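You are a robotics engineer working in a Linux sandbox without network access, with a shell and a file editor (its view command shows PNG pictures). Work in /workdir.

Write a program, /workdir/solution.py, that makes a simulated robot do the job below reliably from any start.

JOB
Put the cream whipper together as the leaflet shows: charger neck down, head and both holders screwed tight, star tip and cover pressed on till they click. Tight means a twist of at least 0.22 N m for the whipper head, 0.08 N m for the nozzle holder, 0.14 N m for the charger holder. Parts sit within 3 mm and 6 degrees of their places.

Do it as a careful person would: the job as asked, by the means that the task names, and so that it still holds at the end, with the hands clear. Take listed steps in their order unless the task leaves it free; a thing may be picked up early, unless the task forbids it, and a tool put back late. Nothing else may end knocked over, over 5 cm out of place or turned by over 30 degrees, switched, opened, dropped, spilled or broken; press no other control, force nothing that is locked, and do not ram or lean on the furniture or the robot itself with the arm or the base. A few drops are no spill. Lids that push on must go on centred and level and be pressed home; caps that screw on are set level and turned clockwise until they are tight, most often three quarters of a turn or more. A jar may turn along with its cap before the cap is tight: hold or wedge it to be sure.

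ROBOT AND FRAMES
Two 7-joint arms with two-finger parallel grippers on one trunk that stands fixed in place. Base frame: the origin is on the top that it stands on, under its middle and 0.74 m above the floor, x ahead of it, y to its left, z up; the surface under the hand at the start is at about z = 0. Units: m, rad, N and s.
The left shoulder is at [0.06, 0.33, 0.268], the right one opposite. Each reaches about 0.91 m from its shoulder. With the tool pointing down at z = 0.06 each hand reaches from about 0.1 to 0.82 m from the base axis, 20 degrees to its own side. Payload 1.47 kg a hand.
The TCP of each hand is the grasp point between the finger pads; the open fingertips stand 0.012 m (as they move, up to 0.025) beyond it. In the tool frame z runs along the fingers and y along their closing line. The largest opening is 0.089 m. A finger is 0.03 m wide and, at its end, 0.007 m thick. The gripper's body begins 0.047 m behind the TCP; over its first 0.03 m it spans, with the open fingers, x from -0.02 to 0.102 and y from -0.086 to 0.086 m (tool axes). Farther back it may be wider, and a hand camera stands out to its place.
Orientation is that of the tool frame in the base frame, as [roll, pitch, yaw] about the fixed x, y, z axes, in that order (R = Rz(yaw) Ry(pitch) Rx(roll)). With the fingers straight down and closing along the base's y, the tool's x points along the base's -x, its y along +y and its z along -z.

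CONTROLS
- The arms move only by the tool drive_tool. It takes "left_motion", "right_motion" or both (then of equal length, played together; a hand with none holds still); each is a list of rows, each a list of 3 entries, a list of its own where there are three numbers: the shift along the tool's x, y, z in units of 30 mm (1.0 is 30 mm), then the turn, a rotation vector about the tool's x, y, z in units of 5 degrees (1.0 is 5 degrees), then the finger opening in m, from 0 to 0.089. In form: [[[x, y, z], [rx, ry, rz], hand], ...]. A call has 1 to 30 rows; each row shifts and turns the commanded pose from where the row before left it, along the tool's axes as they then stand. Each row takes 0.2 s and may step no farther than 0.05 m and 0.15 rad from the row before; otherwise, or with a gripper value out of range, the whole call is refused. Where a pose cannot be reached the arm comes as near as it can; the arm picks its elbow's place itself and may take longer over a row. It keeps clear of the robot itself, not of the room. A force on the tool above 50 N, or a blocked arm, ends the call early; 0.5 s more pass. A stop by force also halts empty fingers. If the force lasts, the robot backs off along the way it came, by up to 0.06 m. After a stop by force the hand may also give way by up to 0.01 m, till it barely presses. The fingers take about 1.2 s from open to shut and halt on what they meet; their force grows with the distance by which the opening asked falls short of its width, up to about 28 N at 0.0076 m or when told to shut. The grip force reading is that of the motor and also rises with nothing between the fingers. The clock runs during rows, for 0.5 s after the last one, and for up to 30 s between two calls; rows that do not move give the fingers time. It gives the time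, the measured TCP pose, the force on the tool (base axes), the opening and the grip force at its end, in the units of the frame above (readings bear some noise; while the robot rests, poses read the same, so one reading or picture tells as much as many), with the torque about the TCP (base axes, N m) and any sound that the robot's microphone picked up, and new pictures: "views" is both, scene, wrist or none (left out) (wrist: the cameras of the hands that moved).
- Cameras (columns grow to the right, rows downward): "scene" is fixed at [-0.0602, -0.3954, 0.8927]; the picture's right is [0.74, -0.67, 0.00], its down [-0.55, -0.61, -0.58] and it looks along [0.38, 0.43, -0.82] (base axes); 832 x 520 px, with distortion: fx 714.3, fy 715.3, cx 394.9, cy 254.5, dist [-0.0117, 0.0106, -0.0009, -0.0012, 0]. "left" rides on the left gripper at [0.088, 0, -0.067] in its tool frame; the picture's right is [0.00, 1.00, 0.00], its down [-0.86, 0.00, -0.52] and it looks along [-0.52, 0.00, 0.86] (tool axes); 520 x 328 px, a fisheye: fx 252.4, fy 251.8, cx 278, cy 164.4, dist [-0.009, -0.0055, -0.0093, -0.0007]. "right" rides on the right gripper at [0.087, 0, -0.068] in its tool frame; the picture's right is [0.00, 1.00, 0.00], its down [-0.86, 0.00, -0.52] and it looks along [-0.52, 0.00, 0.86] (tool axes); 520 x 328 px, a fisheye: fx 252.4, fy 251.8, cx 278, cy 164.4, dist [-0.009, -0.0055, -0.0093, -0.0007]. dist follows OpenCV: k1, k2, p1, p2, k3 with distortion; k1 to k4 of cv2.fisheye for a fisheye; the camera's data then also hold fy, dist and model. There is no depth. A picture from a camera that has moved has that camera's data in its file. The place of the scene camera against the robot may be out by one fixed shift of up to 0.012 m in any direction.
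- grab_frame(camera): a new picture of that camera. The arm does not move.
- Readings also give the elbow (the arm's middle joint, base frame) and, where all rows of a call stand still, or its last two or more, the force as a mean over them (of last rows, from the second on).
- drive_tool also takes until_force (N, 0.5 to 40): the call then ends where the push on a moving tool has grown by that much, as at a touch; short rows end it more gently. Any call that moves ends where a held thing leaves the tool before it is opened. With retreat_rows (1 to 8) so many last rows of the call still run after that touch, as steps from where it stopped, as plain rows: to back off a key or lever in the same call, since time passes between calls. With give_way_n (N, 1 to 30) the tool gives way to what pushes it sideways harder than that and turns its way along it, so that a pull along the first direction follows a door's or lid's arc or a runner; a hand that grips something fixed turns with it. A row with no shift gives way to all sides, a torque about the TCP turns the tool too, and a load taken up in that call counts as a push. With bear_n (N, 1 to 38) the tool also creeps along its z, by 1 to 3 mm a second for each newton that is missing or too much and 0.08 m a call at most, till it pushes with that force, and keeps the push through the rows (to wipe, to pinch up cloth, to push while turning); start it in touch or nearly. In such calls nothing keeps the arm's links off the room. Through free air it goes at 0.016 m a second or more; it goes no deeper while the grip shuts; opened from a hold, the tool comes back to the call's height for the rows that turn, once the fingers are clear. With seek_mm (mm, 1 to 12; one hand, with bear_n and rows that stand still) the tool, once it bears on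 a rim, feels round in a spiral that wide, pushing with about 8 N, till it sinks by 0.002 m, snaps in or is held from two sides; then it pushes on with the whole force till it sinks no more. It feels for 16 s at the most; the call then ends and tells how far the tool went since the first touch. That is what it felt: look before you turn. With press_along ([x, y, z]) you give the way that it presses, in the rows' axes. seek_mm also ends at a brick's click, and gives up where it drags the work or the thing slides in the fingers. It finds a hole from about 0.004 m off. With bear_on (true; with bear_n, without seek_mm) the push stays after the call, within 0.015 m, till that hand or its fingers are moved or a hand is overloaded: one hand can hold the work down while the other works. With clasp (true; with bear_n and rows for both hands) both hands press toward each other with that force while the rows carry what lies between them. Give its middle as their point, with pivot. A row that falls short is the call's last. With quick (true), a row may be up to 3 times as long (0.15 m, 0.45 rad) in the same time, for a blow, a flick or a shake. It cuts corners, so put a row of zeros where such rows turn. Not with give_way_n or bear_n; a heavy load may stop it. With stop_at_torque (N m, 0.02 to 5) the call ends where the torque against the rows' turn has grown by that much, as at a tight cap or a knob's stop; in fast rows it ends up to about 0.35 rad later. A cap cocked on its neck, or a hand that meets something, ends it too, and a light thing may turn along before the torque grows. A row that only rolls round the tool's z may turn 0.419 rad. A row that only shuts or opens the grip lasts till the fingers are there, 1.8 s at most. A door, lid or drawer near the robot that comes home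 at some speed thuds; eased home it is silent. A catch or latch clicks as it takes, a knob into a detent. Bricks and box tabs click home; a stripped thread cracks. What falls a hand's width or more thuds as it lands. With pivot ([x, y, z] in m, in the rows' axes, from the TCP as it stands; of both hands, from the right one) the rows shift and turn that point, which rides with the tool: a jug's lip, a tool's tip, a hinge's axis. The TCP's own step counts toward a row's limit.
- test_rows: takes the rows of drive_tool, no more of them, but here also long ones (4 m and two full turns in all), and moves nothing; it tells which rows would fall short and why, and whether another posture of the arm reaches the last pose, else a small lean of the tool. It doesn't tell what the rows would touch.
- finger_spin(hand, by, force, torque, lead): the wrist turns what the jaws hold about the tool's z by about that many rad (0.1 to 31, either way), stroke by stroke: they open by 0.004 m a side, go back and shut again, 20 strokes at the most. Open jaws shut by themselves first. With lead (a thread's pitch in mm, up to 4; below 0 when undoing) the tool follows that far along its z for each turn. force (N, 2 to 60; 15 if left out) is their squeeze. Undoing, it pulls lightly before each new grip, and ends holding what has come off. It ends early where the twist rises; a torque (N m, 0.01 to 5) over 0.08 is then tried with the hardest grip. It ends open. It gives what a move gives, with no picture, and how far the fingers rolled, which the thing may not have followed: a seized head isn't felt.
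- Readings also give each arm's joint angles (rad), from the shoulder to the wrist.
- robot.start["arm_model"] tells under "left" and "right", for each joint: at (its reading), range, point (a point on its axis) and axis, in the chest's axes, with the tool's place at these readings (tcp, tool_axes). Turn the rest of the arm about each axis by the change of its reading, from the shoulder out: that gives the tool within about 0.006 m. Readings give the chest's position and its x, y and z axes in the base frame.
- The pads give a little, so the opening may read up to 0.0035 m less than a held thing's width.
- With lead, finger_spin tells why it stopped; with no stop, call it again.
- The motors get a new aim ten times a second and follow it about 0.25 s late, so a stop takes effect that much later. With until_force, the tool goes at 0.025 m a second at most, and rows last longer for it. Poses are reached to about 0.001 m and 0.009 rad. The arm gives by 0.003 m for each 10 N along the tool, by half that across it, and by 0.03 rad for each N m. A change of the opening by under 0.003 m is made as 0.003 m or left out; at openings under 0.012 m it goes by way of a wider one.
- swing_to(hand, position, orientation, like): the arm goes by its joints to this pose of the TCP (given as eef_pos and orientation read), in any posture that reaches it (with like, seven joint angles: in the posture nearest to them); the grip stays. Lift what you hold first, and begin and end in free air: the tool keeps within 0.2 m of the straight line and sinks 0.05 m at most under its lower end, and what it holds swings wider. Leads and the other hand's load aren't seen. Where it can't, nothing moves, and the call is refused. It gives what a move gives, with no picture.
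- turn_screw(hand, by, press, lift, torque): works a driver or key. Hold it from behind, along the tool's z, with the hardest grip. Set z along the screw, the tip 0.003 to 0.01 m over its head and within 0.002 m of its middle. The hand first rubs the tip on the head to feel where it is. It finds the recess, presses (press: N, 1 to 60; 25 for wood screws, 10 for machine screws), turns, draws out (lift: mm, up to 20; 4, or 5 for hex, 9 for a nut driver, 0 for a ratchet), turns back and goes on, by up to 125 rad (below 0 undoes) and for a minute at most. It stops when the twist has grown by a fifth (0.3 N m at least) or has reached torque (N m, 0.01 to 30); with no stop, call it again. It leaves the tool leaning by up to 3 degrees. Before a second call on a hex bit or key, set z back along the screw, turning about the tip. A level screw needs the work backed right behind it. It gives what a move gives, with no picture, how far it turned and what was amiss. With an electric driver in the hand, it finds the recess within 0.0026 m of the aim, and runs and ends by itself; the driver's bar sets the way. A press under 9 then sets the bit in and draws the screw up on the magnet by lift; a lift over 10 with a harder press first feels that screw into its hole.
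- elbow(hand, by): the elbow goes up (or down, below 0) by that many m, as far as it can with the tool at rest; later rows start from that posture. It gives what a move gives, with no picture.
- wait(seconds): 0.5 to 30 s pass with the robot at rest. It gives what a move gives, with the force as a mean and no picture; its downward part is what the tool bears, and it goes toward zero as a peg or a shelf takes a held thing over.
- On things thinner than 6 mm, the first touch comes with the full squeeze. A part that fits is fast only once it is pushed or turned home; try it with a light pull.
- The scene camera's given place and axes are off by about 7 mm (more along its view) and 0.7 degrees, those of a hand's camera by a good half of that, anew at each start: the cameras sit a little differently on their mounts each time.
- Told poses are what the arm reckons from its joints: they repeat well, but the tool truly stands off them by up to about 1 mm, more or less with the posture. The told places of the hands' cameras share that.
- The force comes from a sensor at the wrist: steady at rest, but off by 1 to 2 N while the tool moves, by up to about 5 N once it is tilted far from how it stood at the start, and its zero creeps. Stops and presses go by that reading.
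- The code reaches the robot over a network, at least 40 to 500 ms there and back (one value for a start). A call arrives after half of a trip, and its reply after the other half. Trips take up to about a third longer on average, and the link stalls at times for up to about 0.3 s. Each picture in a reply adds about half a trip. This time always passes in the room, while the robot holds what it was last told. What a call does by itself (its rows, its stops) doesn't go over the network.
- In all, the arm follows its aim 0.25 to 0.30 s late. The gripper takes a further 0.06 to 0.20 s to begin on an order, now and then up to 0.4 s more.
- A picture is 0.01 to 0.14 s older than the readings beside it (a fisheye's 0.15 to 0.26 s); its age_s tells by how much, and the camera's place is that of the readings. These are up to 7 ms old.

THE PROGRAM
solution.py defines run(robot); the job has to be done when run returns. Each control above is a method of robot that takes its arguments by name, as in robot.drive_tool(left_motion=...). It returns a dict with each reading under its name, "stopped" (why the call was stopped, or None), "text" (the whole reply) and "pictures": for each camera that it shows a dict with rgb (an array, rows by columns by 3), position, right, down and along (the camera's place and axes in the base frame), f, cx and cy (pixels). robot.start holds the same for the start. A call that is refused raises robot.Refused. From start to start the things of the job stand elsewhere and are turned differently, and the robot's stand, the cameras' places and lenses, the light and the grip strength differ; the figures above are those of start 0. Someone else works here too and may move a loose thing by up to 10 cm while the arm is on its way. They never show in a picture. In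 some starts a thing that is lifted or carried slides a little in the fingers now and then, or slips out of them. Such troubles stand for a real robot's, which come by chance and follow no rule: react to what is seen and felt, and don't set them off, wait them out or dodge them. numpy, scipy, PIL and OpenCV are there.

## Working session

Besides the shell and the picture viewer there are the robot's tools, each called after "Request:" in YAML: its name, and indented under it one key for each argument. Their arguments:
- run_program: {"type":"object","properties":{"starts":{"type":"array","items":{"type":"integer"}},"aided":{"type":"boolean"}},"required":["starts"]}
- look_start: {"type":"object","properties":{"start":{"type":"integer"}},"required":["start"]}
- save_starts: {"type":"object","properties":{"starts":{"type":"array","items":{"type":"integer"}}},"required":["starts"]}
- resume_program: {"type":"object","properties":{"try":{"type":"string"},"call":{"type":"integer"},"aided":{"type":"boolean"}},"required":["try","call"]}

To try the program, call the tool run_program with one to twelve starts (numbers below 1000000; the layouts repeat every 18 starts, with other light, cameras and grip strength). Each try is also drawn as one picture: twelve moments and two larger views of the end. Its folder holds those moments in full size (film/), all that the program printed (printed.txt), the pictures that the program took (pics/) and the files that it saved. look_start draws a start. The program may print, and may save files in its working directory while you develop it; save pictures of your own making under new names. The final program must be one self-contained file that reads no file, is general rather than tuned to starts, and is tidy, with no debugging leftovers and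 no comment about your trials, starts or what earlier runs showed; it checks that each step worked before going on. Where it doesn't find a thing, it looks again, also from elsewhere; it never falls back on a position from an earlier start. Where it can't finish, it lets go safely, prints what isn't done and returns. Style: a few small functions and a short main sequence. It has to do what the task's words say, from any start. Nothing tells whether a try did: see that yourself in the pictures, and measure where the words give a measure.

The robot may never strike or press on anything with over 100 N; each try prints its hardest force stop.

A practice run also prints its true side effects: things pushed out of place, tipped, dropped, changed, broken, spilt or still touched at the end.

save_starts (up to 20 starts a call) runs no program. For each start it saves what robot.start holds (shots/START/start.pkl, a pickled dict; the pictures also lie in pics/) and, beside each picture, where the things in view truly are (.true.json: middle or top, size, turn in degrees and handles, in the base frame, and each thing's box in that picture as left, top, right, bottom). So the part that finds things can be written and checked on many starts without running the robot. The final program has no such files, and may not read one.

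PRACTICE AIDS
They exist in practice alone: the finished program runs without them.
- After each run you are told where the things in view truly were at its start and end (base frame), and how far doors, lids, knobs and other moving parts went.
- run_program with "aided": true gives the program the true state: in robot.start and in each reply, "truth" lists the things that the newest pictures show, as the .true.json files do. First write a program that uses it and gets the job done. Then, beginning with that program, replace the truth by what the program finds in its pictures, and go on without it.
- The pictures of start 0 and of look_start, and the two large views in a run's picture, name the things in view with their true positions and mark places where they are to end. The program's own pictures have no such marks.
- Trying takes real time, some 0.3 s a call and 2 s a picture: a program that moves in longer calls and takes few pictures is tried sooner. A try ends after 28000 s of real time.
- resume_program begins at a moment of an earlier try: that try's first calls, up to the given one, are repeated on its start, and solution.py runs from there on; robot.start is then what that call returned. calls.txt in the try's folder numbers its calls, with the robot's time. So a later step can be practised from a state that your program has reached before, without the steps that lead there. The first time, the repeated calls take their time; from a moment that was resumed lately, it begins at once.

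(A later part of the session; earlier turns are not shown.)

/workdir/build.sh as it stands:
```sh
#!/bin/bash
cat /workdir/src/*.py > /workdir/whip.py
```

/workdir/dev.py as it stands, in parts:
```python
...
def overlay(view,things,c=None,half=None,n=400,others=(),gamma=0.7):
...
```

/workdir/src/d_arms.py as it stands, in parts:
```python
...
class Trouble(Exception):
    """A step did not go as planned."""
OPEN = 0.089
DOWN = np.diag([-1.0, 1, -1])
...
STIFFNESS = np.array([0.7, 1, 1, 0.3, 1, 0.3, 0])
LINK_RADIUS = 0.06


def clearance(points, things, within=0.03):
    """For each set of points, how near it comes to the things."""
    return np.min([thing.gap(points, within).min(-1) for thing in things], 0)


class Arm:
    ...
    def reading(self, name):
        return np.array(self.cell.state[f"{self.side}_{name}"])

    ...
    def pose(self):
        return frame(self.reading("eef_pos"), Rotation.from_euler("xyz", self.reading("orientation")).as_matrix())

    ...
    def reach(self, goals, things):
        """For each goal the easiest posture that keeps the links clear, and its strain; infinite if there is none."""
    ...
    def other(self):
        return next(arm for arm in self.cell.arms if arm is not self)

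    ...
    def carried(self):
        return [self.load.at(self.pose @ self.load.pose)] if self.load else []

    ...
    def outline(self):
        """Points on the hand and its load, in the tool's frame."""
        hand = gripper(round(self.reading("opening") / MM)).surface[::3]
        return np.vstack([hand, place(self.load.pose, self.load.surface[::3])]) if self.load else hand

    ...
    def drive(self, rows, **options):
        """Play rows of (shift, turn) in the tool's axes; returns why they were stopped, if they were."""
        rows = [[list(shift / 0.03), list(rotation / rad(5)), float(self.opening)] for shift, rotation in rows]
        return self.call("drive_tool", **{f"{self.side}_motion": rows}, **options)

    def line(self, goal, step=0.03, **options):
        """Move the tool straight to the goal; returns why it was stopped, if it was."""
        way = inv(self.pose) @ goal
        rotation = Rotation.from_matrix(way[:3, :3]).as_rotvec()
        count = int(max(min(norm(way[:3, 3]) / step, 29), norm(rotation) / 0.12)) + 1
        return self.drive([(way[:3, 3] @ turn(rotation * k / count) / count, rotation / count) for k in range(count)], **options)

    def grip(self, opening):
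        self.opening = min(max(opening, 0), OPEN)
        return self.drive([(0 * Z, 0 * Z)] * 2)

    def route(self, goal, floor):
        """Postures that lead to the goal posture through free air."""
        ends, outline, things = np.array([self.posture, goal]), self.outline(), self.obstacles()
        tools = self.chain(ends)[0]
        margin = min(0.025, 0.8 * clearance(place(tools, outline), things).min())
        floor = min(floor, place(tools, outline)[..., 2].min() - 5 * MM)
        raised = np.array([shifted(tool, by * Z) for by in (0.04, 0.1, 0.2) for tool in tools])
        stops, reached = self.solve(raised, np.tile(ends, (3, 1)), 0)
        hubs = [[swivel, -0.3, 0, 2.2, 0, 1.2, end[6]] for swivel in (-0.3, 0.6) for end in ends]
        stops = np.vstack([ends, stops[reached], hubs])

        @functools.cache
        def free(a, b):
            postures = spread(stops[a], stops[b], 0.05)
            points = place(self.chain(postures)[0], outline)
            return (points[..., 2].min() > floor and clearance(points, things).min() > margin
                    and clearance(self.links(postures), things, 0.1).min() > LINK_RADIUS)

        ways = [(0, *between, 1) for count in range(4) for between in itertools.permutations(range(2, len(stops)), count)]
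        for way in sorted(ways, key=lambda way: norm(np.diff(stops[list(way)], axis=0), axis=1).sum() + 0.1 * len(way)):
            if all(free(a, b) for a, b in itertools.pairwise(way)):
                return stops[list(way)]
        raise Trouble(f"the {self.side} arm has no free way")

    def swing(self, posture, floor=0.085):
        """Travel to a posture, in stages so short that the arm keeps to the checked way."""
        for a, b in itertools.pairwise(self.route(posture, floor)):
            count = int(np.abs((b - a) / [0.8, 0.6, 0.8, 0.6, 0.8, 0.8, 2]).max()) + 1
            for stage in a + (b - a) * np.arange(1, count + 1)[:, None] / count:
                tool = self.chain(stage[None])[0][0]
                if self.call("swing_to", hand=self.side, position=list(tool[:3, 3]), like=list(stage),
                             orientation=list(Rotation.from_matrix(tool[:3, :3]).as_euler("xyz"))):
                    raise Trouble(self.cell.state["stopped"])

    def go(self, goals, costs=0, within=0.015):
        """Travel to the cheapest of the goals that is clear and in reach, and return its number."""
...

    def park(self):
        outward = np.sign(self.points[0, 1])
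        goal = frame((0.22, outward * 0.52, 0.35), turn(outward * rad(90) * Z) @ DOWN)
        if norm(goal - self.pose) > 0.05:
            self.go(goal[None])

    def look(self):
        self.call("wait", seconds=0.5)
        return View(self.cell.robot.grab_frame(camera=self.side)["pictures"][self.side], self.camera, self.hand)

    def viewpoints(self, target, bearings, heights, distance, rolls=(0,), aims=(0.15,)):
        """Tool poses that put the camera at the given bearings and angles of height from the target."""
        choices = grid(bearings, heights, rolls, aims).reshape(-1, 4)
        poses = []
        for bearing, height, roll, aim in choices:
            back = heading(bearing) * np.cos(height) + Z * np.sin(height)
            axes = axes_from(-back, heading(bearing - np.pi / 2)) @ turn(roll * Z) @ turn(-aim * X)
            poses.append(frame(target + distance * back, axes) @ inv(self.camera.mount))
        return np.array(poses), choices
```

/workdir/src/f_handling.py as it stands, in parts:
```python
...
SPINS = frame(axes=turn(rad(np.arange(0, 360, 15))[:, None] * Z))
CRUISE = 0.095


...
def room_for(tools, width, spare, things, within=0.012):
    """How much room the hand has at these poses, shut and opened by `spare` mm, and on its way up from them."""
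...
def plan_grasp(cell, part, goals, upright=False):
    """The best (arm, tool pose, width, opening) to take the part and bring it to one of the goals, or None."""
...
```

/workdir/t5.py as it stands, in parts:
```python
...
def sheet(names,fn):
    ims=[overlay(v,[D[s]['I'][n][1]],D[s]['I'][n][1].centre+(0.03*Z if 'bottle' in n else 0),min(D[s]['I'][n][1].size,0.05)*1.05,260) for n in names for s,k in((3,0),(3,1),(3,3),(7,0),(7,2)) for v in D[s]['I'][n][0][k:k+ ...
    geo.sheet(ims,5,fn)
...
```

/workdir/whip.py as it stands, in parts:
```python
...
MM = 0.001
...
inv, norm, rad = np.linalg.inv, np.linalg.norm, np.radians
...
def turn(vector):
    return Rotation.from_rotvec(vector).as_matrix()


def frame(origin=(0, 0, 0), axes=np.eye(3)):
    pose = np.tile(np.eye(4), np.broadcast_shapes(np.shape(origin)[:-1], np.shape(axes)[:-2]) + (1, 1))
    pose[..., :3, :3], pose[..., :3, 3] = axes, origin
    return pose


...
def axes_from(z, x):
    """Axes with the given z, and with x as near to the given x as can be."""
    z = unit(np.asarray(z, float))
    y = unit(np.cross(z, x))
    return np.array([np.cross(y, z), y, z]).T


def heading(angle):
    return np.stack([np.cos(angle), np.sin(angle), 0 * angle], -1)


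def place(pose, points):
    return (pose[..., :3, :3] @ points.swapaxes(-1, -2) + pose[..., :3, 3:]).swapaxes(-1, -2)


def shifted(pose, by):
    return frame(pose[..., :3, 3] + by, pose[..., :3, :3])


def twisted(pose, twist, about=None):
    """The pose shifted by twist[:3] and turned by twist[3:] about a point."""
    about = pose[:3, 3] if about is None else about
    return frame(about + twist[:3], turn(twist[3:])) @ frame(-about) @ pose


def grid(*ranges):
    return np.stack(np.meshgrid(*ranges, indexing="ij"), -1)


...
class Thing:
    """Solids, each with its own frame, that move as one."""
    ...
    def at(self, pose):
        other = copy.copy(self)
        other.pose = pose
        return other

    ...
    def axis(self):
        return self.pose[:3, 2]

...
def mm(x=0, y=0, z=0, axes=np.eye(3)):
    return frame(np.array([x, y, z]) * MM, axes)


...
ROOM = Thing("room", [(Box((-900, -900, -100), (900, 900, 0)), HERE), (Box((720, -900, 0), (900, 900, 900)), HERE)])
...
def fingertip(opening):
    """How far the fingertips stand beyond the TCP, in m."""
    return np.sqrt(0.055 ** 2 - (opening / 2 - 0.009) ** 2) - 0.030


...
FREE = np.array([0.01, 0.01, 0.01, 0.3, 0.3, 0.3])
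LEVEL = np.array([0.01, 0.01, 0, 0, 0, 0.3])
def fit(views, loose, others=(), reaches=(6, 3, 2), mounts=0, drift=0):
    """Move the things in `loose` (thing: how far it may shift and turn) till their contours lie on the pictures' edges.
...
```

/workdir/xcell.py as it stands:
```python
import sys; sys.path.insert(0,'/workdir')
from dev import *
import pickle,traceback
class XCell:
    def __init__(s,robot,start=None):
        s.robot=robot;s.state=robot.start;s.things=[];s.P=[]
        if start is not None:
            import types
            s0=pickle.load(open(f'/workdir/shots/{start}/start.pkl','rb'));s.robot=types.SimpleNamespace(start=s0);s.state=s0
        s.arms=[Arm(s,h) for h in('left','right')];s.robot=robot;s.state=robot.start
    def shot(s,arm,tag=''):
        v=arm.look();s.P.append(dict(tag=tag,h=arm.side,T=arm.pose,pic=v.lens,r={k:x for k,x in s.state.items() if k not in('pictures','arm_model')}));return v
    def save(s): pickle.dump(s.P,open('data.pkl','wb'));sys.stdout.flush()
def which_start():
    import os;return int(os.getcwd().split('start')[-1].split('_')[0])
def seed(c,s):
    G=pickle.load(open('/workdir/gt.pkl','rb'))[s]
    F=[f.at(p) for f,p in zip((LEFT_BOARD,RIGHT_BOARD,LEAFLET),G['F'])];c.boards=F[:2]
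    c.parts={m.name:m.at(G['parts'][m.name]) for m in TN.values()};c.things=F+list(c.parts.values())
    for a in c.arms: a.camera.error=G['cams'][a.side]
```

```bash
cd /workdir; cat >> src/f_handling.py <<'E'


def apart(angles, other):
    return np.abs((angles - other + np.pi) % (2 * np.pi) - np.pi)


def bearing(vector):
    return np.arctan2(vector[..., 1], vector[..., 0])


def look_round(cell, target, count=3, distance=0.19):
    """Pictures of a place from above and from several sides, taken by the arm that has it easiest."""
    above = frame(target + 0.1 * Z, DOWN)[None]
    arm = min(cell.arms, key=lambda arm: arm.reach(above, [ROOM])[1][0] + 0.5 * norm(arm.pose[:3, 3] - target) + 9 * bool(arm.load))
    arm.other.park()
    arm.rise()
    arm.grip(OPEN)
    goals, choices = arm.viewpoints(target, rad(np.arange(0, 360, 20)), rad([58, 70, 46]), [distance, distance + 0.04], [0], [0, 0.3])
    costs = 2 * np.abs(choices[:, 1] - rad(58)) + 8 * choices[:, 2] + 0.5 * choices[:, 4]
    costs += 20 * np.maximum(CRUISE + 0.015 - goals[:, 2, 3], 0)
    views = []
    for _ in range(count):
        chosen = arm.go(goals, costs)
        costs = costs + np.maximum(rad(100) - apart(choices[:, 0], choices[chosen, 0]), 0)
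        views.append(arm.look())
    return views


def watch(arm, target):
    """Bring the other hand's camera to where it sees the target from another side than this hand's does."""
    own = bearing((arm.pose @ arm.camera.mount)[:3, 3] - target)
    goals, choices = arm.other.viewpoints(target, own + rad(np.r_[-135:-44:15, 45:136:15]), rad([12, 24, 36]), [0.15, 0.18, 0.22],
                                          rad([0, 90, -90, 180]), [-0.3, 0, 0.15])
    eyes = (goals @ arm.other.camera.mount)[:, :3, 3]
    sight = target + (eyes - target)[:, None] * np.linspace(0.12, 0.9, 25)[:, None]
    blocked = np.maximum(6 * MM - clearance(sight, [arm.hand, *arm.cell.things]), 0)
    costs = 0.6 * np.abs(apart(choices[:, 0], own) - rad(100)) + np.abs(choices[:, 1] - rad(22)) + 10 * choices[:, 2]
    arm.other.go(goals, costs + 0.5 * np.abs(choices[:, 4]) + 200 * blocked, 0.022)


def pick(cell, part, arm, tool, width, opening, squeeze):
    arm.other.park()
    arm.rise()
    arm.grip(opening * MM)
    arm.go(arm.raised(tool)[None], within=3 * MM)
    arm.line(shifted(tool, 0.012 * Z))
    if arm.line(tool, until_force=8):
        raise Trouble(f"the hand met something on its way down to the {part.name}")
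    arm.grip((width - squeeze) * MM)
    held = inv(arm.pose) @ part.pose
    arm.load = part.at(held)
    cell.things.remove(part)
    arm.line(shifted(arm.pose, 0.012 * Z), step=0.004)
    arm.rise()
E
python - <<'E'
s=open('/workdir/src/d_arms.py').read()
a=s.index("    def viewpoints(")
s=s[:a]+'''    def viewpoints(self, target, *options):
        """Tool poses that show the target, for all choices of (bearing, angle of height, distance, roll, aim)."""
        choices = grid(*options).reshape(-1, 5)
        bearing, height, distance, roll, aim = choices.T[..., None]
        axes = turn(bearing * Z) @ turn(-height * Y) @ np.array([-Y, Z, -X]).T @ turn(roll * Z) @ turn(-aim * X)
        back = heading(bearing[:, 0]) * np.cos(height) + Z * np.sin(height)
        return frame(target + distance * back, axes) @ inv(self.camera.mount), choices
'''
s=s.replace('''    def park(self):
''','''    def raised(self, tool):
        """The tool pose moved up till the hand and its load are above all that lies about."""
        return shifted(tool, max(CRUISE - place(tool, self.outline())[:, 2].min(), 0) * Z)

    def rise(self):
        if norm(self.raised(self.pose) - self.pose) > 5 * MM:
            self.line(self.raised(self.pose))

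    def park(self):
''')
s=s.replace("        if norm(goal - self.pose) > 0.05:\n","        if norm(goal - self.pose) > 0.05:\n            self.rise()\n")
s=s.replace('''        self.opening = min(max(opening, 0), OPEN)
        return self.drive([(0 * Z, 0 * Z)] * 2)
''','''        opening = min(max(opening, 0), OPEN)
        if opening != self.opening:
            self.opening = opening
            self.drive([(0 * Z, 0 * Z)] * 2)
''')
s=s.replace("LINK_RADIUS = 0.06\n","LINK_RADIUS = 0.06\nCRUISE = 0.095\n").replace("def swing(self, posture, floor=0.085):","def swing(self, posture):").replace("self.route(posture, floor)","self.route(posture)").replace("def route(self, goal, floor):","def route(self, goal):").replace("floor = min(floor, place(tools, outline)[..., 2].min() - 5 * MM)","floor = min(CRUISE, place(tools, outline)[..., 2].min()) - 0.012")
open('/workdir/src/d_arms.py','w').write(s)
s=open('/workdir/src/f_handling.py').read()
s=s.replace("CRUISE = 0.095\n","")
open('/workdir/src/f_handling.py','w').write(s)
E
./build.sh
cat > rec.py <<'E'
# development wrapper: logs every call, keeps pictures, makes checkpoints
import pickle,sys,time,numpy as np
class Rec:
    def __init__(s,robot,n=0):
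        s.r=robot;s.start=robot.start;s.Refused=robot.Refused;s.n=n;s.verbose=True;s.log=[]
    def __getattr__(s,name):
        f=getattr(s.r,name)
        def call(**k):
            s.n+=1
            try: r=f(**k)
            except s.Refused as e: print(f'  #{s.n} {name} REFUSED {e}');raise
            s.log.append((name,k,r))
            if name not in('swing_to','wait','grab_frame') or r.get('stopped'):
                h=k.get('hand') or ('left' if 'left_motion' in k else 'right')
                opt={a:(np.round(b,2).tolist() if np.ndim(b) else b) for a,b in k.items() if 'motion' not in a and a not in('hand','like','position','orientation')}
                known=('time','left_','right_','chest','joint')
                extra=' / '.join(l for l in r['text'].split('\n') if l.strip() and not l.startswith(known))
                if opt or extra or s.verbose: print(f"  #{s.n} {r['time']:.0f}s {name[:6]} {h[0]} {opt or ''} p{np.round(np.array(r[h+'_eef_pos'])*1e3,1)} F{np.round(r[h+'_ft_force'],1)} Mz{r[h+'_ft_torque'][2]:.3f} o{r[h+'_opening']*1e3:.1f} g{r[h+'_gripper_force']:.0f} j7 {r[h+'_joint angles'][6]:.2f} {extra[:400]}")
            return r
        return call
def checkpoint(c,name,**more):
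    rb=c.robot;c.robot=None;pickle.dump((c,rb.n,more),open(f'ck_{name}.pkl','wb'));c.robot=rb;print('CHECKPOINT',name,rb.n,flush=True)
def restore(robot,fn):
    c,n,more=pickle.load(open(fn,'rb'));c.robot=Rec(robot,n);return c,more
E
cat > ex1.py <<'E'
from xcell import *
from rec import *
def refit(c,p):
    V=look_round(c,p.centre);old=p.centre
    sl=LEVEL if p.axis[2]>0.999 else FREE
    m=fit(V,{p:sl},[t for t in c.things if t is not p],reaches=(6,3,2),drift=0.3*MM);print(p.name,'refit',m,(p.centre-old)*1e3,p.axis)
def whole(c): return Thing('whipper',[(s,inv(c.seated[0].pose)@p.pose@at) for p in c.seated for s,at in p.solids],c.seated[0].pose)
def align(c,arm,host,at,hover,n=3,tag=''):
    for i in range(n):
        V=[arm.look(),arm.other.look()];held=arm.carried[0];W=whole(c);w0=W.pose;h0=held.pose
        others=[arm.hand,arm.other.hand]+[t for t in c.things if t not in c.seated]
        m=fit(V,{held:np.array([2,2,2,40,40,100*(held.name=='head')])*MM,W:LEVEL*[.3,.3,0,0,0,.2*(len(c.seated)>4)]+[0,0,0.5*MM,0,0,0]},others,reaches=(6,3,2) if i==0 else (3,2),drift=0.4*MM)
        for p in c.seated: p.pose=W.pose@inv(w0)@p.pose
        arm.load=held.at(inv(arm.pose)@held.pose)
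        goal=(host.pose@at)[:3,3]+hover*Z
        rot=np.cross(held.axis,Z);err=goal-held.pose[:3,3]
        print(' align',held.name,np.round(m,2),'held moved',(held.centre-held.at(h0).centre)*1e3,'W',(W.pose-w0)[:3,3]*1e3,'err',err*1e3,'rot',np.degrees(rot),'inhand',arm.load.pose[:3,3]*1e3)
        geo.sheet([overlay(v,[held,W],(held.pose[:3,3]),0.05,500,others) for v in V],2,f'al_{held.name[:9].replace(" ","")}{tag}{i}.png')
        if norm(err[:2])<0.15*MM and norm(rot)<rad(0.5): break
        arm.line(twisted(arm.pose,np.r_[err,rot],held.pose[:3,3]))
def bring(c,p,host,at,hover,squeeze=8,upright=False,plan_at=0):
    refit(c,p);goal=host.pose@at
    g=plan_grasp(c,p,shifted(goal,plan_at*Z)@SPINS,upright);arm=g[0];h=inv(p.pose)@g[1]@frame(fingertip(g[2]*MM)*Z)
    print('grasp',arm.side,g[2:],h[:3,3]*1e3,h[:3,2]);pick(c,p,*g,squeeze)
    tools=frame(goal[:3,3])@SPINS@inv(arm.load.pose)
    room=room_for(shifted(tools,plan_at*Z),g[2],7,c.things,3*MM);tools=tools[room>0.7*room.max()]
    k=arm.go(shifted(tools,(hover+0.02)*Z),within=3*MM);arm.line(shifted(tools[k],hover*Z))
    watch(arm,goal[:3,3]+(hover-0.003)*Z);align(c,arm,host,at,hover)
    return arm
def release(c,arm,p,spare=7,z=None,lift=0.06):
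    held=arm.carried[0];p.pose=frame(held.pose[:3,3],axes_from(Z,held.pose[:3,0]));print(' let go at',p.pose[:3,3]*1e3)
    arm.grip(arm.reading('opening')+spare*MM);arm.load=None
    if z is not None: p.pose[2,3]=z
    arm.line(shifted(arm.pose,lift*Z));c.things.append(p)
    if p not in c.seated: c.seated.append(p)
def check(c,arm,p,tag=''):
    V=[arm.look(),arm.other.look()];p0=p.pose;others=[arm.hand,arm.other.hand]+[t for t in c.things if t is not p]
    m=fit(V,{p:FREE*[.2,.2,.4,.1,.1,.1]},others,reaches=(8,4,2),drift=0.3*MM);print(' check',p.name,m,(p.pose-p0)[:3,3]*1e3,'z',p.pose[2,3]*1e3,p.axis)
    geo.sheet([overlay(v,c.seated,p.centre,0.07,500,[arm.hand]) for v in V],2,f'ck_{p.name[:9].replace(" ","")}{tag}.png')
E
cat > solution.py <<'E'
import sys; sys.path.insert(0,'/workdir')
from ex1 import *
def run(robot):
    sys.stdout=open('log.txt','w');s=which_start();c=XCell(robot);seed(c,s);c.robot=Rec(robot);P=c.parts;B=P['bottle'];c.seated=[B]
    try:
        p=P['sleeve'];arm=bring(c,p,B,mm(0,0,10),0.114,plan_at=6*MM)
        arm.line(shifted(arm.pose,-0.108*Z),until_force=5);release(c,arm,p,9,0.010,0.085);check(c,arm,p);checkpoint(c,'sleeve')
        p=P['measuring tube'];arm=bring(c,p,B,mm(0,0,82.6),0.041)
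        arm.line(shifted(arm.pose,-0.045*Z),until_force=3);release(c,arm,p,lift=0.04);check(c,arm,p);checkpoint(c,'tube')
        p=P['gasket'];arm=bring(c,p,P['measuring tube'],mm(0,0,37.4),0.017,squeeze=2)
        arm.line(shifted(arm.pose,-0.020*Z),until_force=3);release(c,arm,p,lift=0.04);check(c,arm,p);checkpoint(c,'gasket')
        p=P['head'];arm=bring(c,p,B,mm(0,0,104),0.034,upright=True)
        arm.line(shifted(arm.pose,-0.040*Z),until_force=4);print(arm.carried[0].pose[:3,3]);checkpoint(c,'head')
    except Exception: traceback.print_exc(file=sys.stdout)
    sys.stdout.flush()
E
```

```text
(no output)
```

Request:
run_program:
  starts: [1]
  aided: true

```text
start 1: the program ran to its end; ended at 29 s after 21 calls; force stops 0; side effects: none; picture: runs/010_start1/film.png
truly, at the start (base frame, m): whipper bottle middle [0.321, 0.056, 0.059], turned -78.0 degrees; grip sleeve middle [0.474, 0.204, 0.032], turned -178.0 degrees; measuring tube middle [0.224, 0.198, 0.034], turned 117.0 degrees; gasket middle [0.42, 0.294, 0.022], turned 85.0 degrees; valve piston middle [0.235, -0.183, 0.028], turned -86.0 degrees; cream charger middle [0.234, -0.277, 0.033], turned 122.0 degrees; whipper head middle [0.376, 0.217, 0.038], turned 98.0 degrees; nozzle holder middle [0.474, -0.107, 0.021], turned 138.0 degrees; charger holder middle [0.301, -0.212, 0.024], turned -171.0 degrees; star tip middle [0.403, -0.074, 0.017], turned -108.0 degrees; tip cover middle [0.465, -0.249, 0.019], turned -97.0 degrees; drying board middle [0.347, -0.159, 0.019], turned -89.0 degrees; leaflet middle [0.63, 0.03, 0.133], turned -90.0 degrees; drying board middle [0.361, 0.248, 0.012], turned -95.0 degrees
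truly, at the end (base frame, m): whipper bottle middle [0.321, 0.056, 0.059], turned -78.0 degrees; grip sleeve middle [0.475, 0.204, 0.032], turned -179.0 degrees; measuring tube middle [0.224, 0.198, 0.034], turned 117.0 degrees; gasket middle [0.42, 0.294, 0.022], turned 85.0 degrees; valve piston middle [0.235, -0.183, 0.028], turned -86.0 degrees; cream charger middle [0.234, -0.277, 0.033], turned 122.0 degrees; whipper head middle [0.376, 0.217, 0.038], turned 98.0 degrees; nozzle holder middle [0.474, -0.107, 0.021], turned 138.0 degrees; charger holder middle [0.301, -0.212, 0.024], turned -171.0 degrees; star tip middle [0.403, -0.074, 0.017], turned -108.0 degrees; tip cover middle [0.465, -0.249, 0.019], turned -97.0 degrees; drying board middle [0.361, 0.248, 0.012], turned -95.0 degrees; drying board middle [0.347, -0.159, 0.019], turned -89.0 degrees; leaflet middle [0.63, 0.03, 0.133], turned -90.0 degrees
```

```bash
cd /workdir; cat runs/010_start1/log.txt | cut -c1-330
```

```text
sleeve refit [np.float64(0.7079869136236927)] [-0.95  0.3   0.  ] [0. 0. 1.]
grasp left (np.float64(59.0), np.float64(75.0)) [ 0.  0. 29.] [ 0.  0. -1.]
  #12 18s drive_ l  p[486.6 212.6 121. ] F[-0.1  0.   0.4] Mz-0.010 o74.9 g0 j7 0.95 left joints allow a turn about the tool's z of: [4.014, -2.094]
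  #14 19s drive_ l  p[473.8 204.5  71.4] F[0.  0.  0.2] Mz0.000 o74.9 g0 j7 1.06 left joints allow a turn about the tool's z of: [4.189, -2.094]
  #15 20s drive_ l {'until_force': 8} p[474.  204.5  59.2] F[0.1 0.  0. ] Mz0.000 o74.9 g0 j7 1.05 left joints allow a turn about the tool's z of: [4.189, -2.094]
  #16 22s drive_ l  p[474.  204.5  59.2] F[ 0.  -0.1  0.1] Mz0.000 o51.5 g1 j7 1.05 left joints allow a turn about the tool's z of: [4.189, -2.094]
  #17 23s drive_ l  p[474.4 204.4  71.2] F[-0.1  0.1 -0.2] Mz-0.010 o51.5 g1 j7 1.06 left joints allow a turn about the tool's z of: [4.189, -2.094]
  #18 24s drive_ l  p[473.3 204.7 144.8] F[0.2 0.  0.3] Mz0.000 o50.7 g0 j7 1.08 left joints allow a turn about the tool's z of: [4.014, -1.92]
  #21 29s drive_ l  p[320.4  55.9 173.9] F[0.1 0.3 0.3] Mz0.000 o50.7 g0 j7 1.05 left joints allow a turn about the tool's z of: [4.189, -2.094]
Traceback (most recent call last):
  File "solution.py", line 6, in run
    p=P['sleeve'];arm=bring(c,p,B,mm(0,0,10),0.114,plan_at=6*MM)
                      ~~~~~^^^^^^^^^^^^^^^^^^^^^^^^^^^^^^^^^^^^^
  File "/workdir/ex1.py", line 28, in bring
    watch(arm,goal[:3,3]+(hover-0.003)*Z);align(c,arm,host,at,hover)
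    ~~~~~^^^^^^^^^^^^^^^^^^^^^^^^^^^^^^^^
  File "/workdir/whip.py", line 758, in watch
    arm.other.go(goals, costs + 0.5 * np.abs(choices[:, 4]) + 200 * blocked, 0.022)
    ~~~~~~~~~~~~^^^^^^^^^^^^^^^^^^^^^^^^^^^^^^^^^^^^^^^^^^^^^^^^^^^^^^^^^^^^^^^^^^^
  File "/workdir/whip.py", line 614, in go
    self.swing(postures[total.argmin()])
    ~~~~~~~~~~^^^^^^^^^^^^^^^^^^^^^^^^^^
  File "/workdir/whip.py", line 597, in swing
    for a, b in itertools.pairwise(self.route(posture)):
                                   ~~~~~~~~~~^^^^^^^^^
  File "/workdir/whip.py", line 593, in route
    raise Trouble(f"the {self.side} arm has no free way")
whip.Trouble: the right arm has no free way
```

```bash
cd /workdir; ls runs/010_start1/film runs/010_start1/pics; python - <<'E'
import cv2,glob,numpy as np
f=sorted(glob.glob('/workdir/runs/010_start1/film/*'))
ims=[cv2.imread(x) for x in f[6:12]];print(ims[0].shape,f[6:])
ims=[cv2.resize(i,(640,400)) for i in ims]
cv2.imwrite('/workdir/v/a.png',np.vstack([np.hstack(ims[k:k+2]) for k in(0,2,4)]))
E
```

```text
runs/010_start1/film:
00_0s.png
01_6s.png
02_6s.png
03_11s.png
04_11s.png
05_17s.png
06_17s.png
07_23s.png
08_23s.png
09_29s.png
10_29s.png
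11_29s.png

runs/010_start1/pics:
000_left.json
000_left.png
000_right.json
000_right.png
000_scene.json
000_scene.png
006_left.json
006_left.png
009_left.json
009_left.png
013_left.json
013_left.png
(400, 640, 3) ['/workdir/runs/010_start1/film/06_17s.png', '/workdir/runs/010_start1/film/07_23s.png', '/workdir/runs/010_start1/film/08_23s.png', '/workdir/runs/010_start1/film/09_29s.png', '/workdir/runs/010_start1/film/10_29s.png', '/workdir/runs/010_start1/film/11_29s.png']
```

View /workdir/v/a.png

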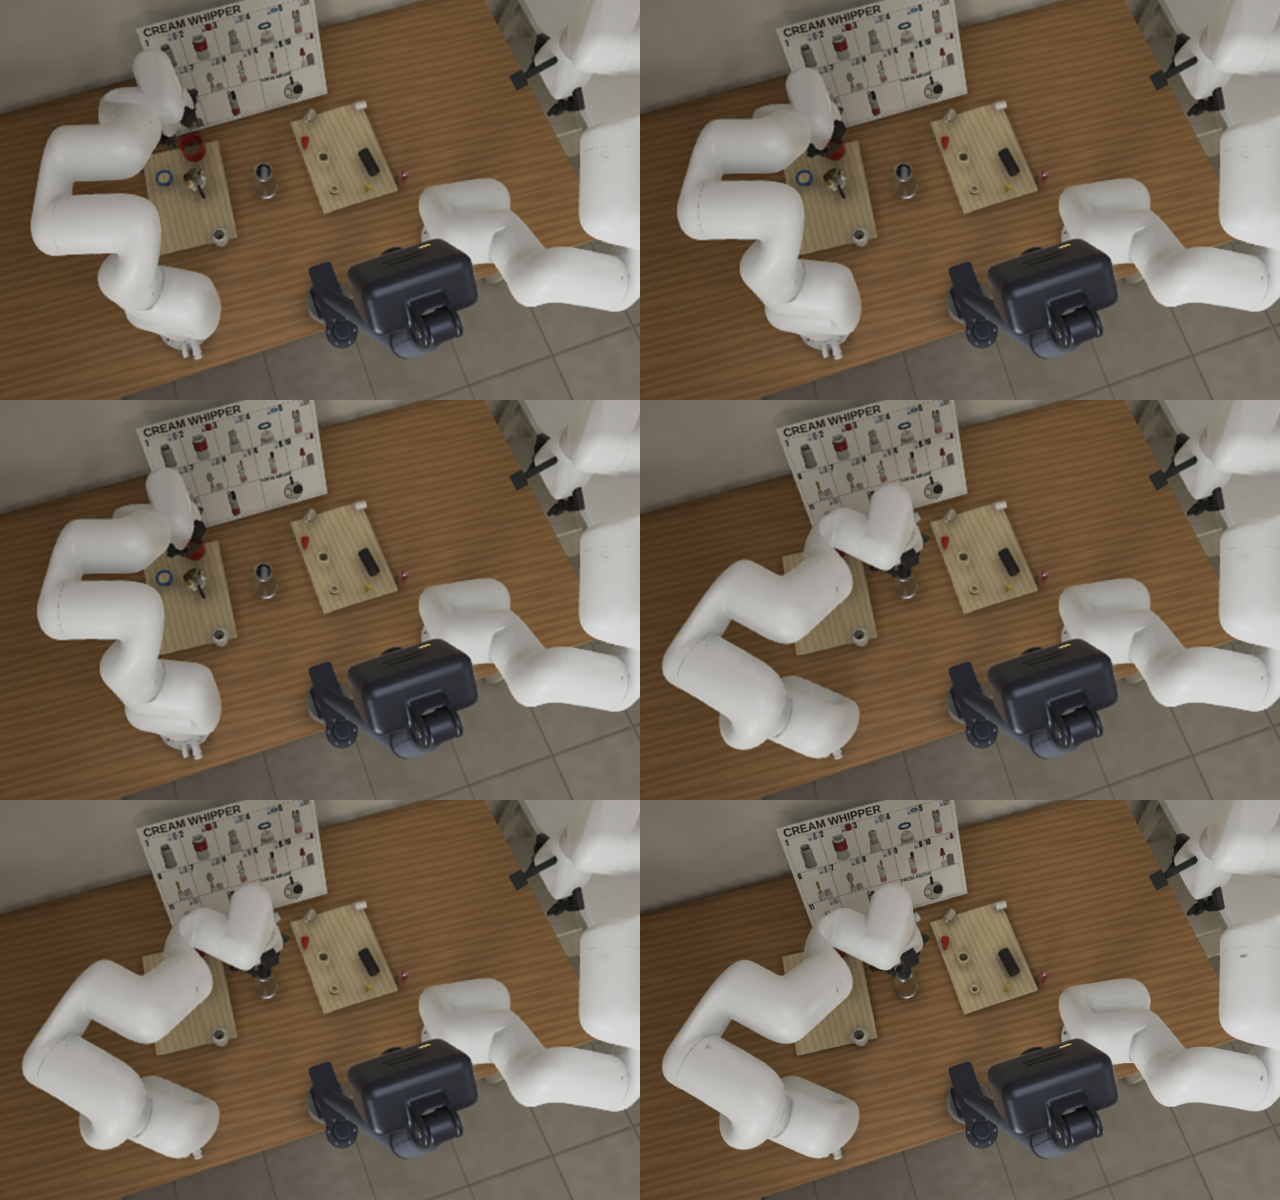

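```bash
cd /workdir; sed -i "s/known=('time','left_','right_','chest','joint')/known=('time','left_','right_','chest','joint','left joints allow','right joints allow')/" rec.py
cat > solution.py <<'E'
import sys; sys.path.insert(0,'/workdir')
from ex1 import *
def run(robot):
    sys.stdout=open('log.txt','w');c=XCell(robot,1);seed(c,1);c.robot=Rec(robot);L,R=c.arms;L.opening=0.075
    try:
        ims=[]
        for o in (60,56,52,47,42,36):
            L.grip(o*MM);v=L.look();print(o,L.reading('opening'),L.reading('gripper_force'));ims.append(v.lens['rgb'])
            L.line(shifted(L.pose,0.01*Z),step=0.004);v=L.look();ims.append(v.lens['rgb']);print(L.reading('ft_force'),[(t['name'],t['centre'],t['size']) for t in c.robot.log[-1][2]['truth'] if 'sleeve' in t['name']])
            L.line(shifted(L.pose,-0.01*Z),step=0.004)
        geo.sheet(ims,3,'s.png',1.3)
    except Exception: traceback.print_exc(file=sys.stdout)
    sys.stdout.flush()
E
```

```text
(no output)
```

Request:
resume_program:
  try: "010_start1"
  call: 15
  aided: true

```text
start 1: the program ran to its end; ended at 57 s after 42 calls; force stops 0; side effects: cw sleeve is still touched; picture: runs/011_start1/film.png
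truly, at the start (base frame, m): whipper bottle middle [0.321, 0.056, 0.059], turned -78.0 degrees; grip sleeve middle [0.474, 0.204, 0.032], turned -178.0 degrees; measuring tube middle [0.224, 0.198, 0.034], turned 117.0 degrees; gasket middle [0.42, 0.294, 0.022], turned 85.0 degrees; valve piston middle [0.235, -0.183, 0.028], turned -86.0 degrees; cream charger middle [0.234, -0.277, 0.033], turned 122.0 degrees; whipper head middle [0.376, 0.217, 0.038], turned 98.0 degrees; nozzle holder middle [0.474, -0.107, 0.021], turned 138.0 degrees; charger holder middle [0.301, -0.212, 0.024], turned -171.0 degrees; star tip middle [0.403, -0.074, 0.017], turned -108.0 degrees; tip cover middle [0.465, -0.249, 0.019], turned -97.0 degrees; drying board middle [0.347, -0.159, 0.019], turned -89.0 degrees; leaflet middle [0.63, 0.03, 0.133], turned -90.0 degrees; drying board middle [0.361, 0.248, 0.012], turned -95.0 degrees
truly, at the end (base frame, m): whipper bottle middle [0.321, 0.056, 0.059], turned -78.0 degrees; grip sleeve middle [0.474, 0.203, 0.032], turned -180.0 degrees; measuring tube middle [0.224, 0.198, 0.034], turned 117.0 degrees; gasket middle [0.42, 0.293, 0.022], turned 85.0 degrees; valve piston middle [0.235, -0.183, 0.028], turned -86.0 degrees; cream charger middle [0.234, -0.277, 0.033], turned 122.0 degrees; whipper head middle [0.376, 0.217, 0.038], turned 98.0 degrees; nozzle holder middle [0.474, -0.107, 0.021], turned 138.0 degrees; charger holder middle [0.301, -0.212, 0.024], turned -171.0 degrees; star tip middle [0.403, -0.074, 0.017], turned -108.0 degrees; tip cover middle [0.465, -0.249, 0.019], turned -97.0 degrees; drying board middle [0.361, 0.248, 0.012], turned -95.0 degrees; leaflet middle [0.63, 0.03, 0.133], turned -90.0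 degrees; drying board middle [0.347, -0.159, 0.019], turned -89.0 degrees
```

```bash
cd /workdir; d=$(ls -d runs/* | tail -1); echo $d; cat $d/log.txt | cut -c1-250; cp $d/s.png v/a.png
```

```text
runs/011_start1
  #1 22s drive_ l  p[474.1 204.4  58.9] F[0.2 0.  0. ] Mz0.000 o60.1 g0 j7 1.05 
60 0.0601 0.0
  #4 24s drive_ l  p[474.8 204.3  69.5] F[-0.1  0.1  0.2] Mz0.000 o60.1 g0 j7 1.06 
[ 0.  -0.1  0.1] [('grip sleeve', [0.474, 0.204, 0.032], [0.059, 0.059, 0.045])]
  #7 27s drive_ l  p[473.5 204.8  59.2] F[ 0.1 -0.1  0.5] Mz0.000 o60.1 g0 j7 1.05 
  #8 28s drive_ l  p[475.  204.5  59. ] F[ 0.1 -0.2  0.6] Mz0.010 o56.7 g1 j7 1.05 
56 0.0567 1.1
  #11 30s drive_ l  p[474.3 204.5  68.9] F[ 0.2  0.2 -0.1] Mz-0.010 o56.7 g1 j7 1.06 
[0.  0.1 0.2] [('grip sleeve', [0.474, 0.204, 0.032], [0.059, 0.059, 0.045])]
  #14 32s drive_ l  p[473.9 203.8  60. ] F[ 0.1 -0.4  1.8] Mz0.000 o56.4 g1 j7 1.06 
  #15 34s drive_ l  p[473.9 204.1  59.3] F[ 0.2 -0.2  0.6] Mz0.000 o52.0 g1 j7 1.05 
52 0.052 1.2
  #18 36s drive_ l  p[474.4 203.9  69.4] F[-0.1 -0.1 -0.1] Mz-0.010 o52.0 g1 j7 1.06 
[-0.2 -0.4  0.2] [('grip sleeve', [0.474, 0.203, 0.032], [0.059, 0.059, 0.045])]
  #21 38s drive_ l  p[474.3 204.2  59.8] F[0.5 0.  2.1] Mz0.010 o52.0 g2 j7 1.06 
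  #22 40s drive_ l  p[474.1 204.3  59.5] F[ 0.   0.2 -0.1] Mz0.000 o47.3 g1 j7 1.05 
47 0.0476 0.9
  #25 42s drive_ l  p[473.8 204.4  69.3] F[-0.2  0.2 -0.3] Mz-0.010 o47.6 g1 j7 1.06 
[0.3 0.  0.3] [('grip sleeve', [0.474, 0.204, 0.032], [0.059, 0.059, 0.045])]
  #28 44s drive_ l  p[474.8 204.3  60.6] F[-0.2  0.3  2.2] Mz0.000 o47.3 g2 j7 1.06 
  #29 46s drive_ l  p[473.5 204.4  59.6] F[-0.6 -0.1  1.7] Mz0.000 o42.4 g2 j7 1.06 
42 0.0424 1.2
  #32 48s drive_ l  p[474.3 204.5  69.6] F[ 0.1  0.2 -0.5] Mz0.000 o42.4 g2 j7 1.06 
[ 0.   0.  -0.1] [('grip sleeve', [0.474, 0.204, 0.032], [0.059, 0.059, 0.045])]
  #35 50s drive_ l  p[475.3 204.4  61.1] F[0.2 1.7 4.1] Mz-0.010 o42.4 g2 j7 1.06 
  #36 52s drive_ l  p[474.5 204.3  59.7] F[ 0.5 -0.8  2.6] Mz0.000 o37.2 g3 j7 1.06 
36 0.0372 3.2
  #39 54s drive_ l  p[473.7 204.1  69. ] F[-0.6 -0.2  1.9] Mz-0.010 o37.2 g2 j7 1.06 
[0.1 0.1 0. ] [('grip sleeve', [0.473, 0.203, 0.032], [0.059, 0.059, 0.045])]
  #42 57s drive_ l  p[474.9 203.9  61.6] F[-0.4  0.6  4.4] Mz0.000 o37.2 g2 j7 1.06 
```

View /workdir/v/a.png

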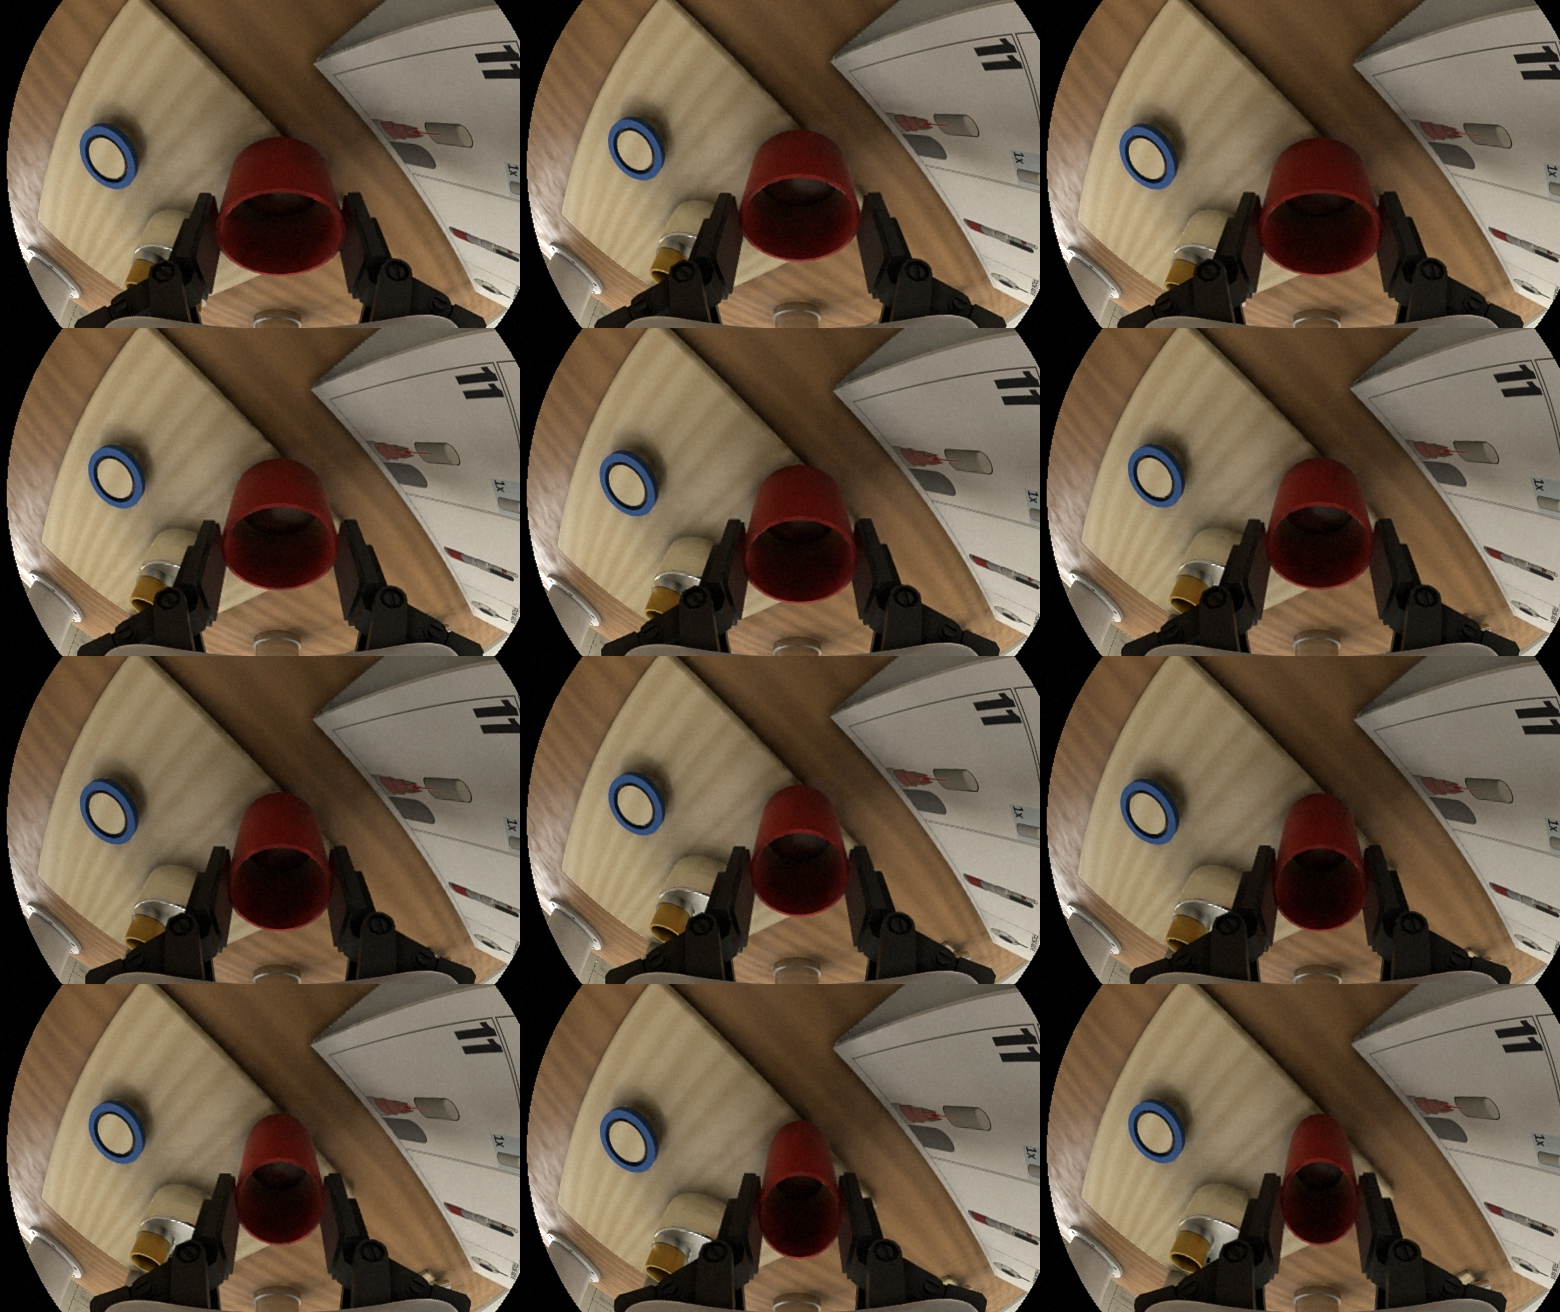

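```bash
cd /workdir; cat > solution.py <<'E'
import sys; sys.path.insert(0,'/workdir')
from ex1 import *
def tr(c,n): return [(t['centre'],t['size'],t['tilt']) for t in c.robot.log[-1][2]['truth'] if n in t['name']]
def run(robot):
    sys.stdout=open('log.txt','w');c=XCell(robot,1);seed(c,1);c.robot=Rec(robot);L,R=c.arms;L.opening=0.075;P=c.parts
    try:
        ims=[];L.rise()
        p=P['sleeve'];L.grip(0.018);A=L.pose[:3,:3]
        T=frame(p.pose[:3,3]+(0.035+fingertip(0.007))*Z+A[:,1]*0.0262,A);L.line(L.raised(T));L.line(T,until_force=5);ims.append(L.look().lens['rgb'])
        L.grip(0);ims.append(L.look().lens['rgb']);L.line(shifted(L.pose,0.03*Z),step=0.006);ims.append(L.look().lens['rgb']);print(tr(c,'sleeve'))
        L.call('wait',seconds=5);L.look();print(tr(c,'sleeve'))
        L.line(shifted(L.pose,-0.03*Z),until_force=3);L.grip(0.018);L.rise()
        p=P['gasket'];L.grip(0.056);T=frame(p.pose[:3,3]+(-0.001+fingertip(0.042))*Z,A);L.go(L.raised(T)[None],within=0.003);L.line(T,until_force=5)
        for o in (41,38,34):
            L.grip(o*MM);ims.append(L.look().lens['rgb'])
            L.line(shifted(L.pose,0.015*Z),step=0.004);ims.append(L.look().lens['rgb']);print(tr(c,'gasket'))
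            L.call('wait',seconds=5);ims.append(L.look().lens['rgb']);print(tr(c,'gasket'))
            L.line(T,until_force=3);L.grip(0.05)
        geo.sheet([i[110:,130:430] for i in ims],3,'s.png',1.3)
    except Exception: traceback.print_exc(file=sys.stdout)
    sys.stdout.flush()
E
```

```text
(no output)
```

Request:
resume_program:
  try: "010_start1"
  call: 15
  aided: true

```text
start 1: the program ran to its end; ended at 95 s after 54 calls; force stops 0; side effects: none; picture: runs/012_start1/film.png
truly, at the start (base frame, m): whipper bottle middle [0.321, 0.056, 0.059], turned -78.0 degrees; grip sleeve middle [0.474, 0.204, 0.032], turned -178.0 degrees; measuring tube middle [0.224, 0.198, 0.034], turned 117.0 degrees; gasket middle [0.42, 0.294, 0.022], turned 85.0 degrees; valve piston middle [0.235, -0.183, 0.028], turned -86.0 degrees; cream charger middle [0.234, -0.277, 0.033], turned 122.0 degrees; whipper head middle [0.376, 0.217, 0.038], turned 98.0 degrees; nozzle holder middle [0.474, -0.107, 0.021], turned 138.0 degrees; charger holder middle [0.301, -0.212, 0.024], turned -171.0 degrees; star tip middle [0.403, -0.074, 0.017], turned -108.0 degrees; tip cover middle [0.465, -0.249, 0.019], turned -97.0 degrees; drying board middle [0.347, -0.159, 0.019], turned -89.0 degrees; leaflet middle [0.63, 0.03, 0.133], turned -90.0 degrees; drying board middle [0.361, 0.248, 0.012], turned -95.0 degrees
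truly, at the end (base frame, m): whipper bottle middle [0.321, 0.056, 0.059], turned -78.0 degrees; grip sleeve middle [0.475, 0.202, 0.032], turned -179.0 degrees; measuring tube middle [0.224, 0.198, 0.034], turned 117.0 degrees; gasket middle [0.414, 0.297, 0.021], turned 85.0 degrees; valve piston middle [0.235, -0.183, 0.028], turned -86.0 degrees; cream charger middle [0.234, -0.277, 0.033], turned 122.0 degrees; whipper head middle [0.376, 0.216, 0.038], turned 98.0 degrees; nozzle holder middle [0.474, -0.107, 0.021], turned 138.0 degrees; charger holder middle [0.301, -0.212, 0.024], turned -171.0 degrees; star tip middle [0.403, -0.074, 0.017], turned -108.0 degrees; tip cover middle [0.465, -0.249, 0.019], turned -97.0 degrees; drying board middle [0.362, 0.247, 0.012], turned -95.0 degrees; leaflet middle [0.63, 0.03, 0.133], turned -90.0 degrees
```

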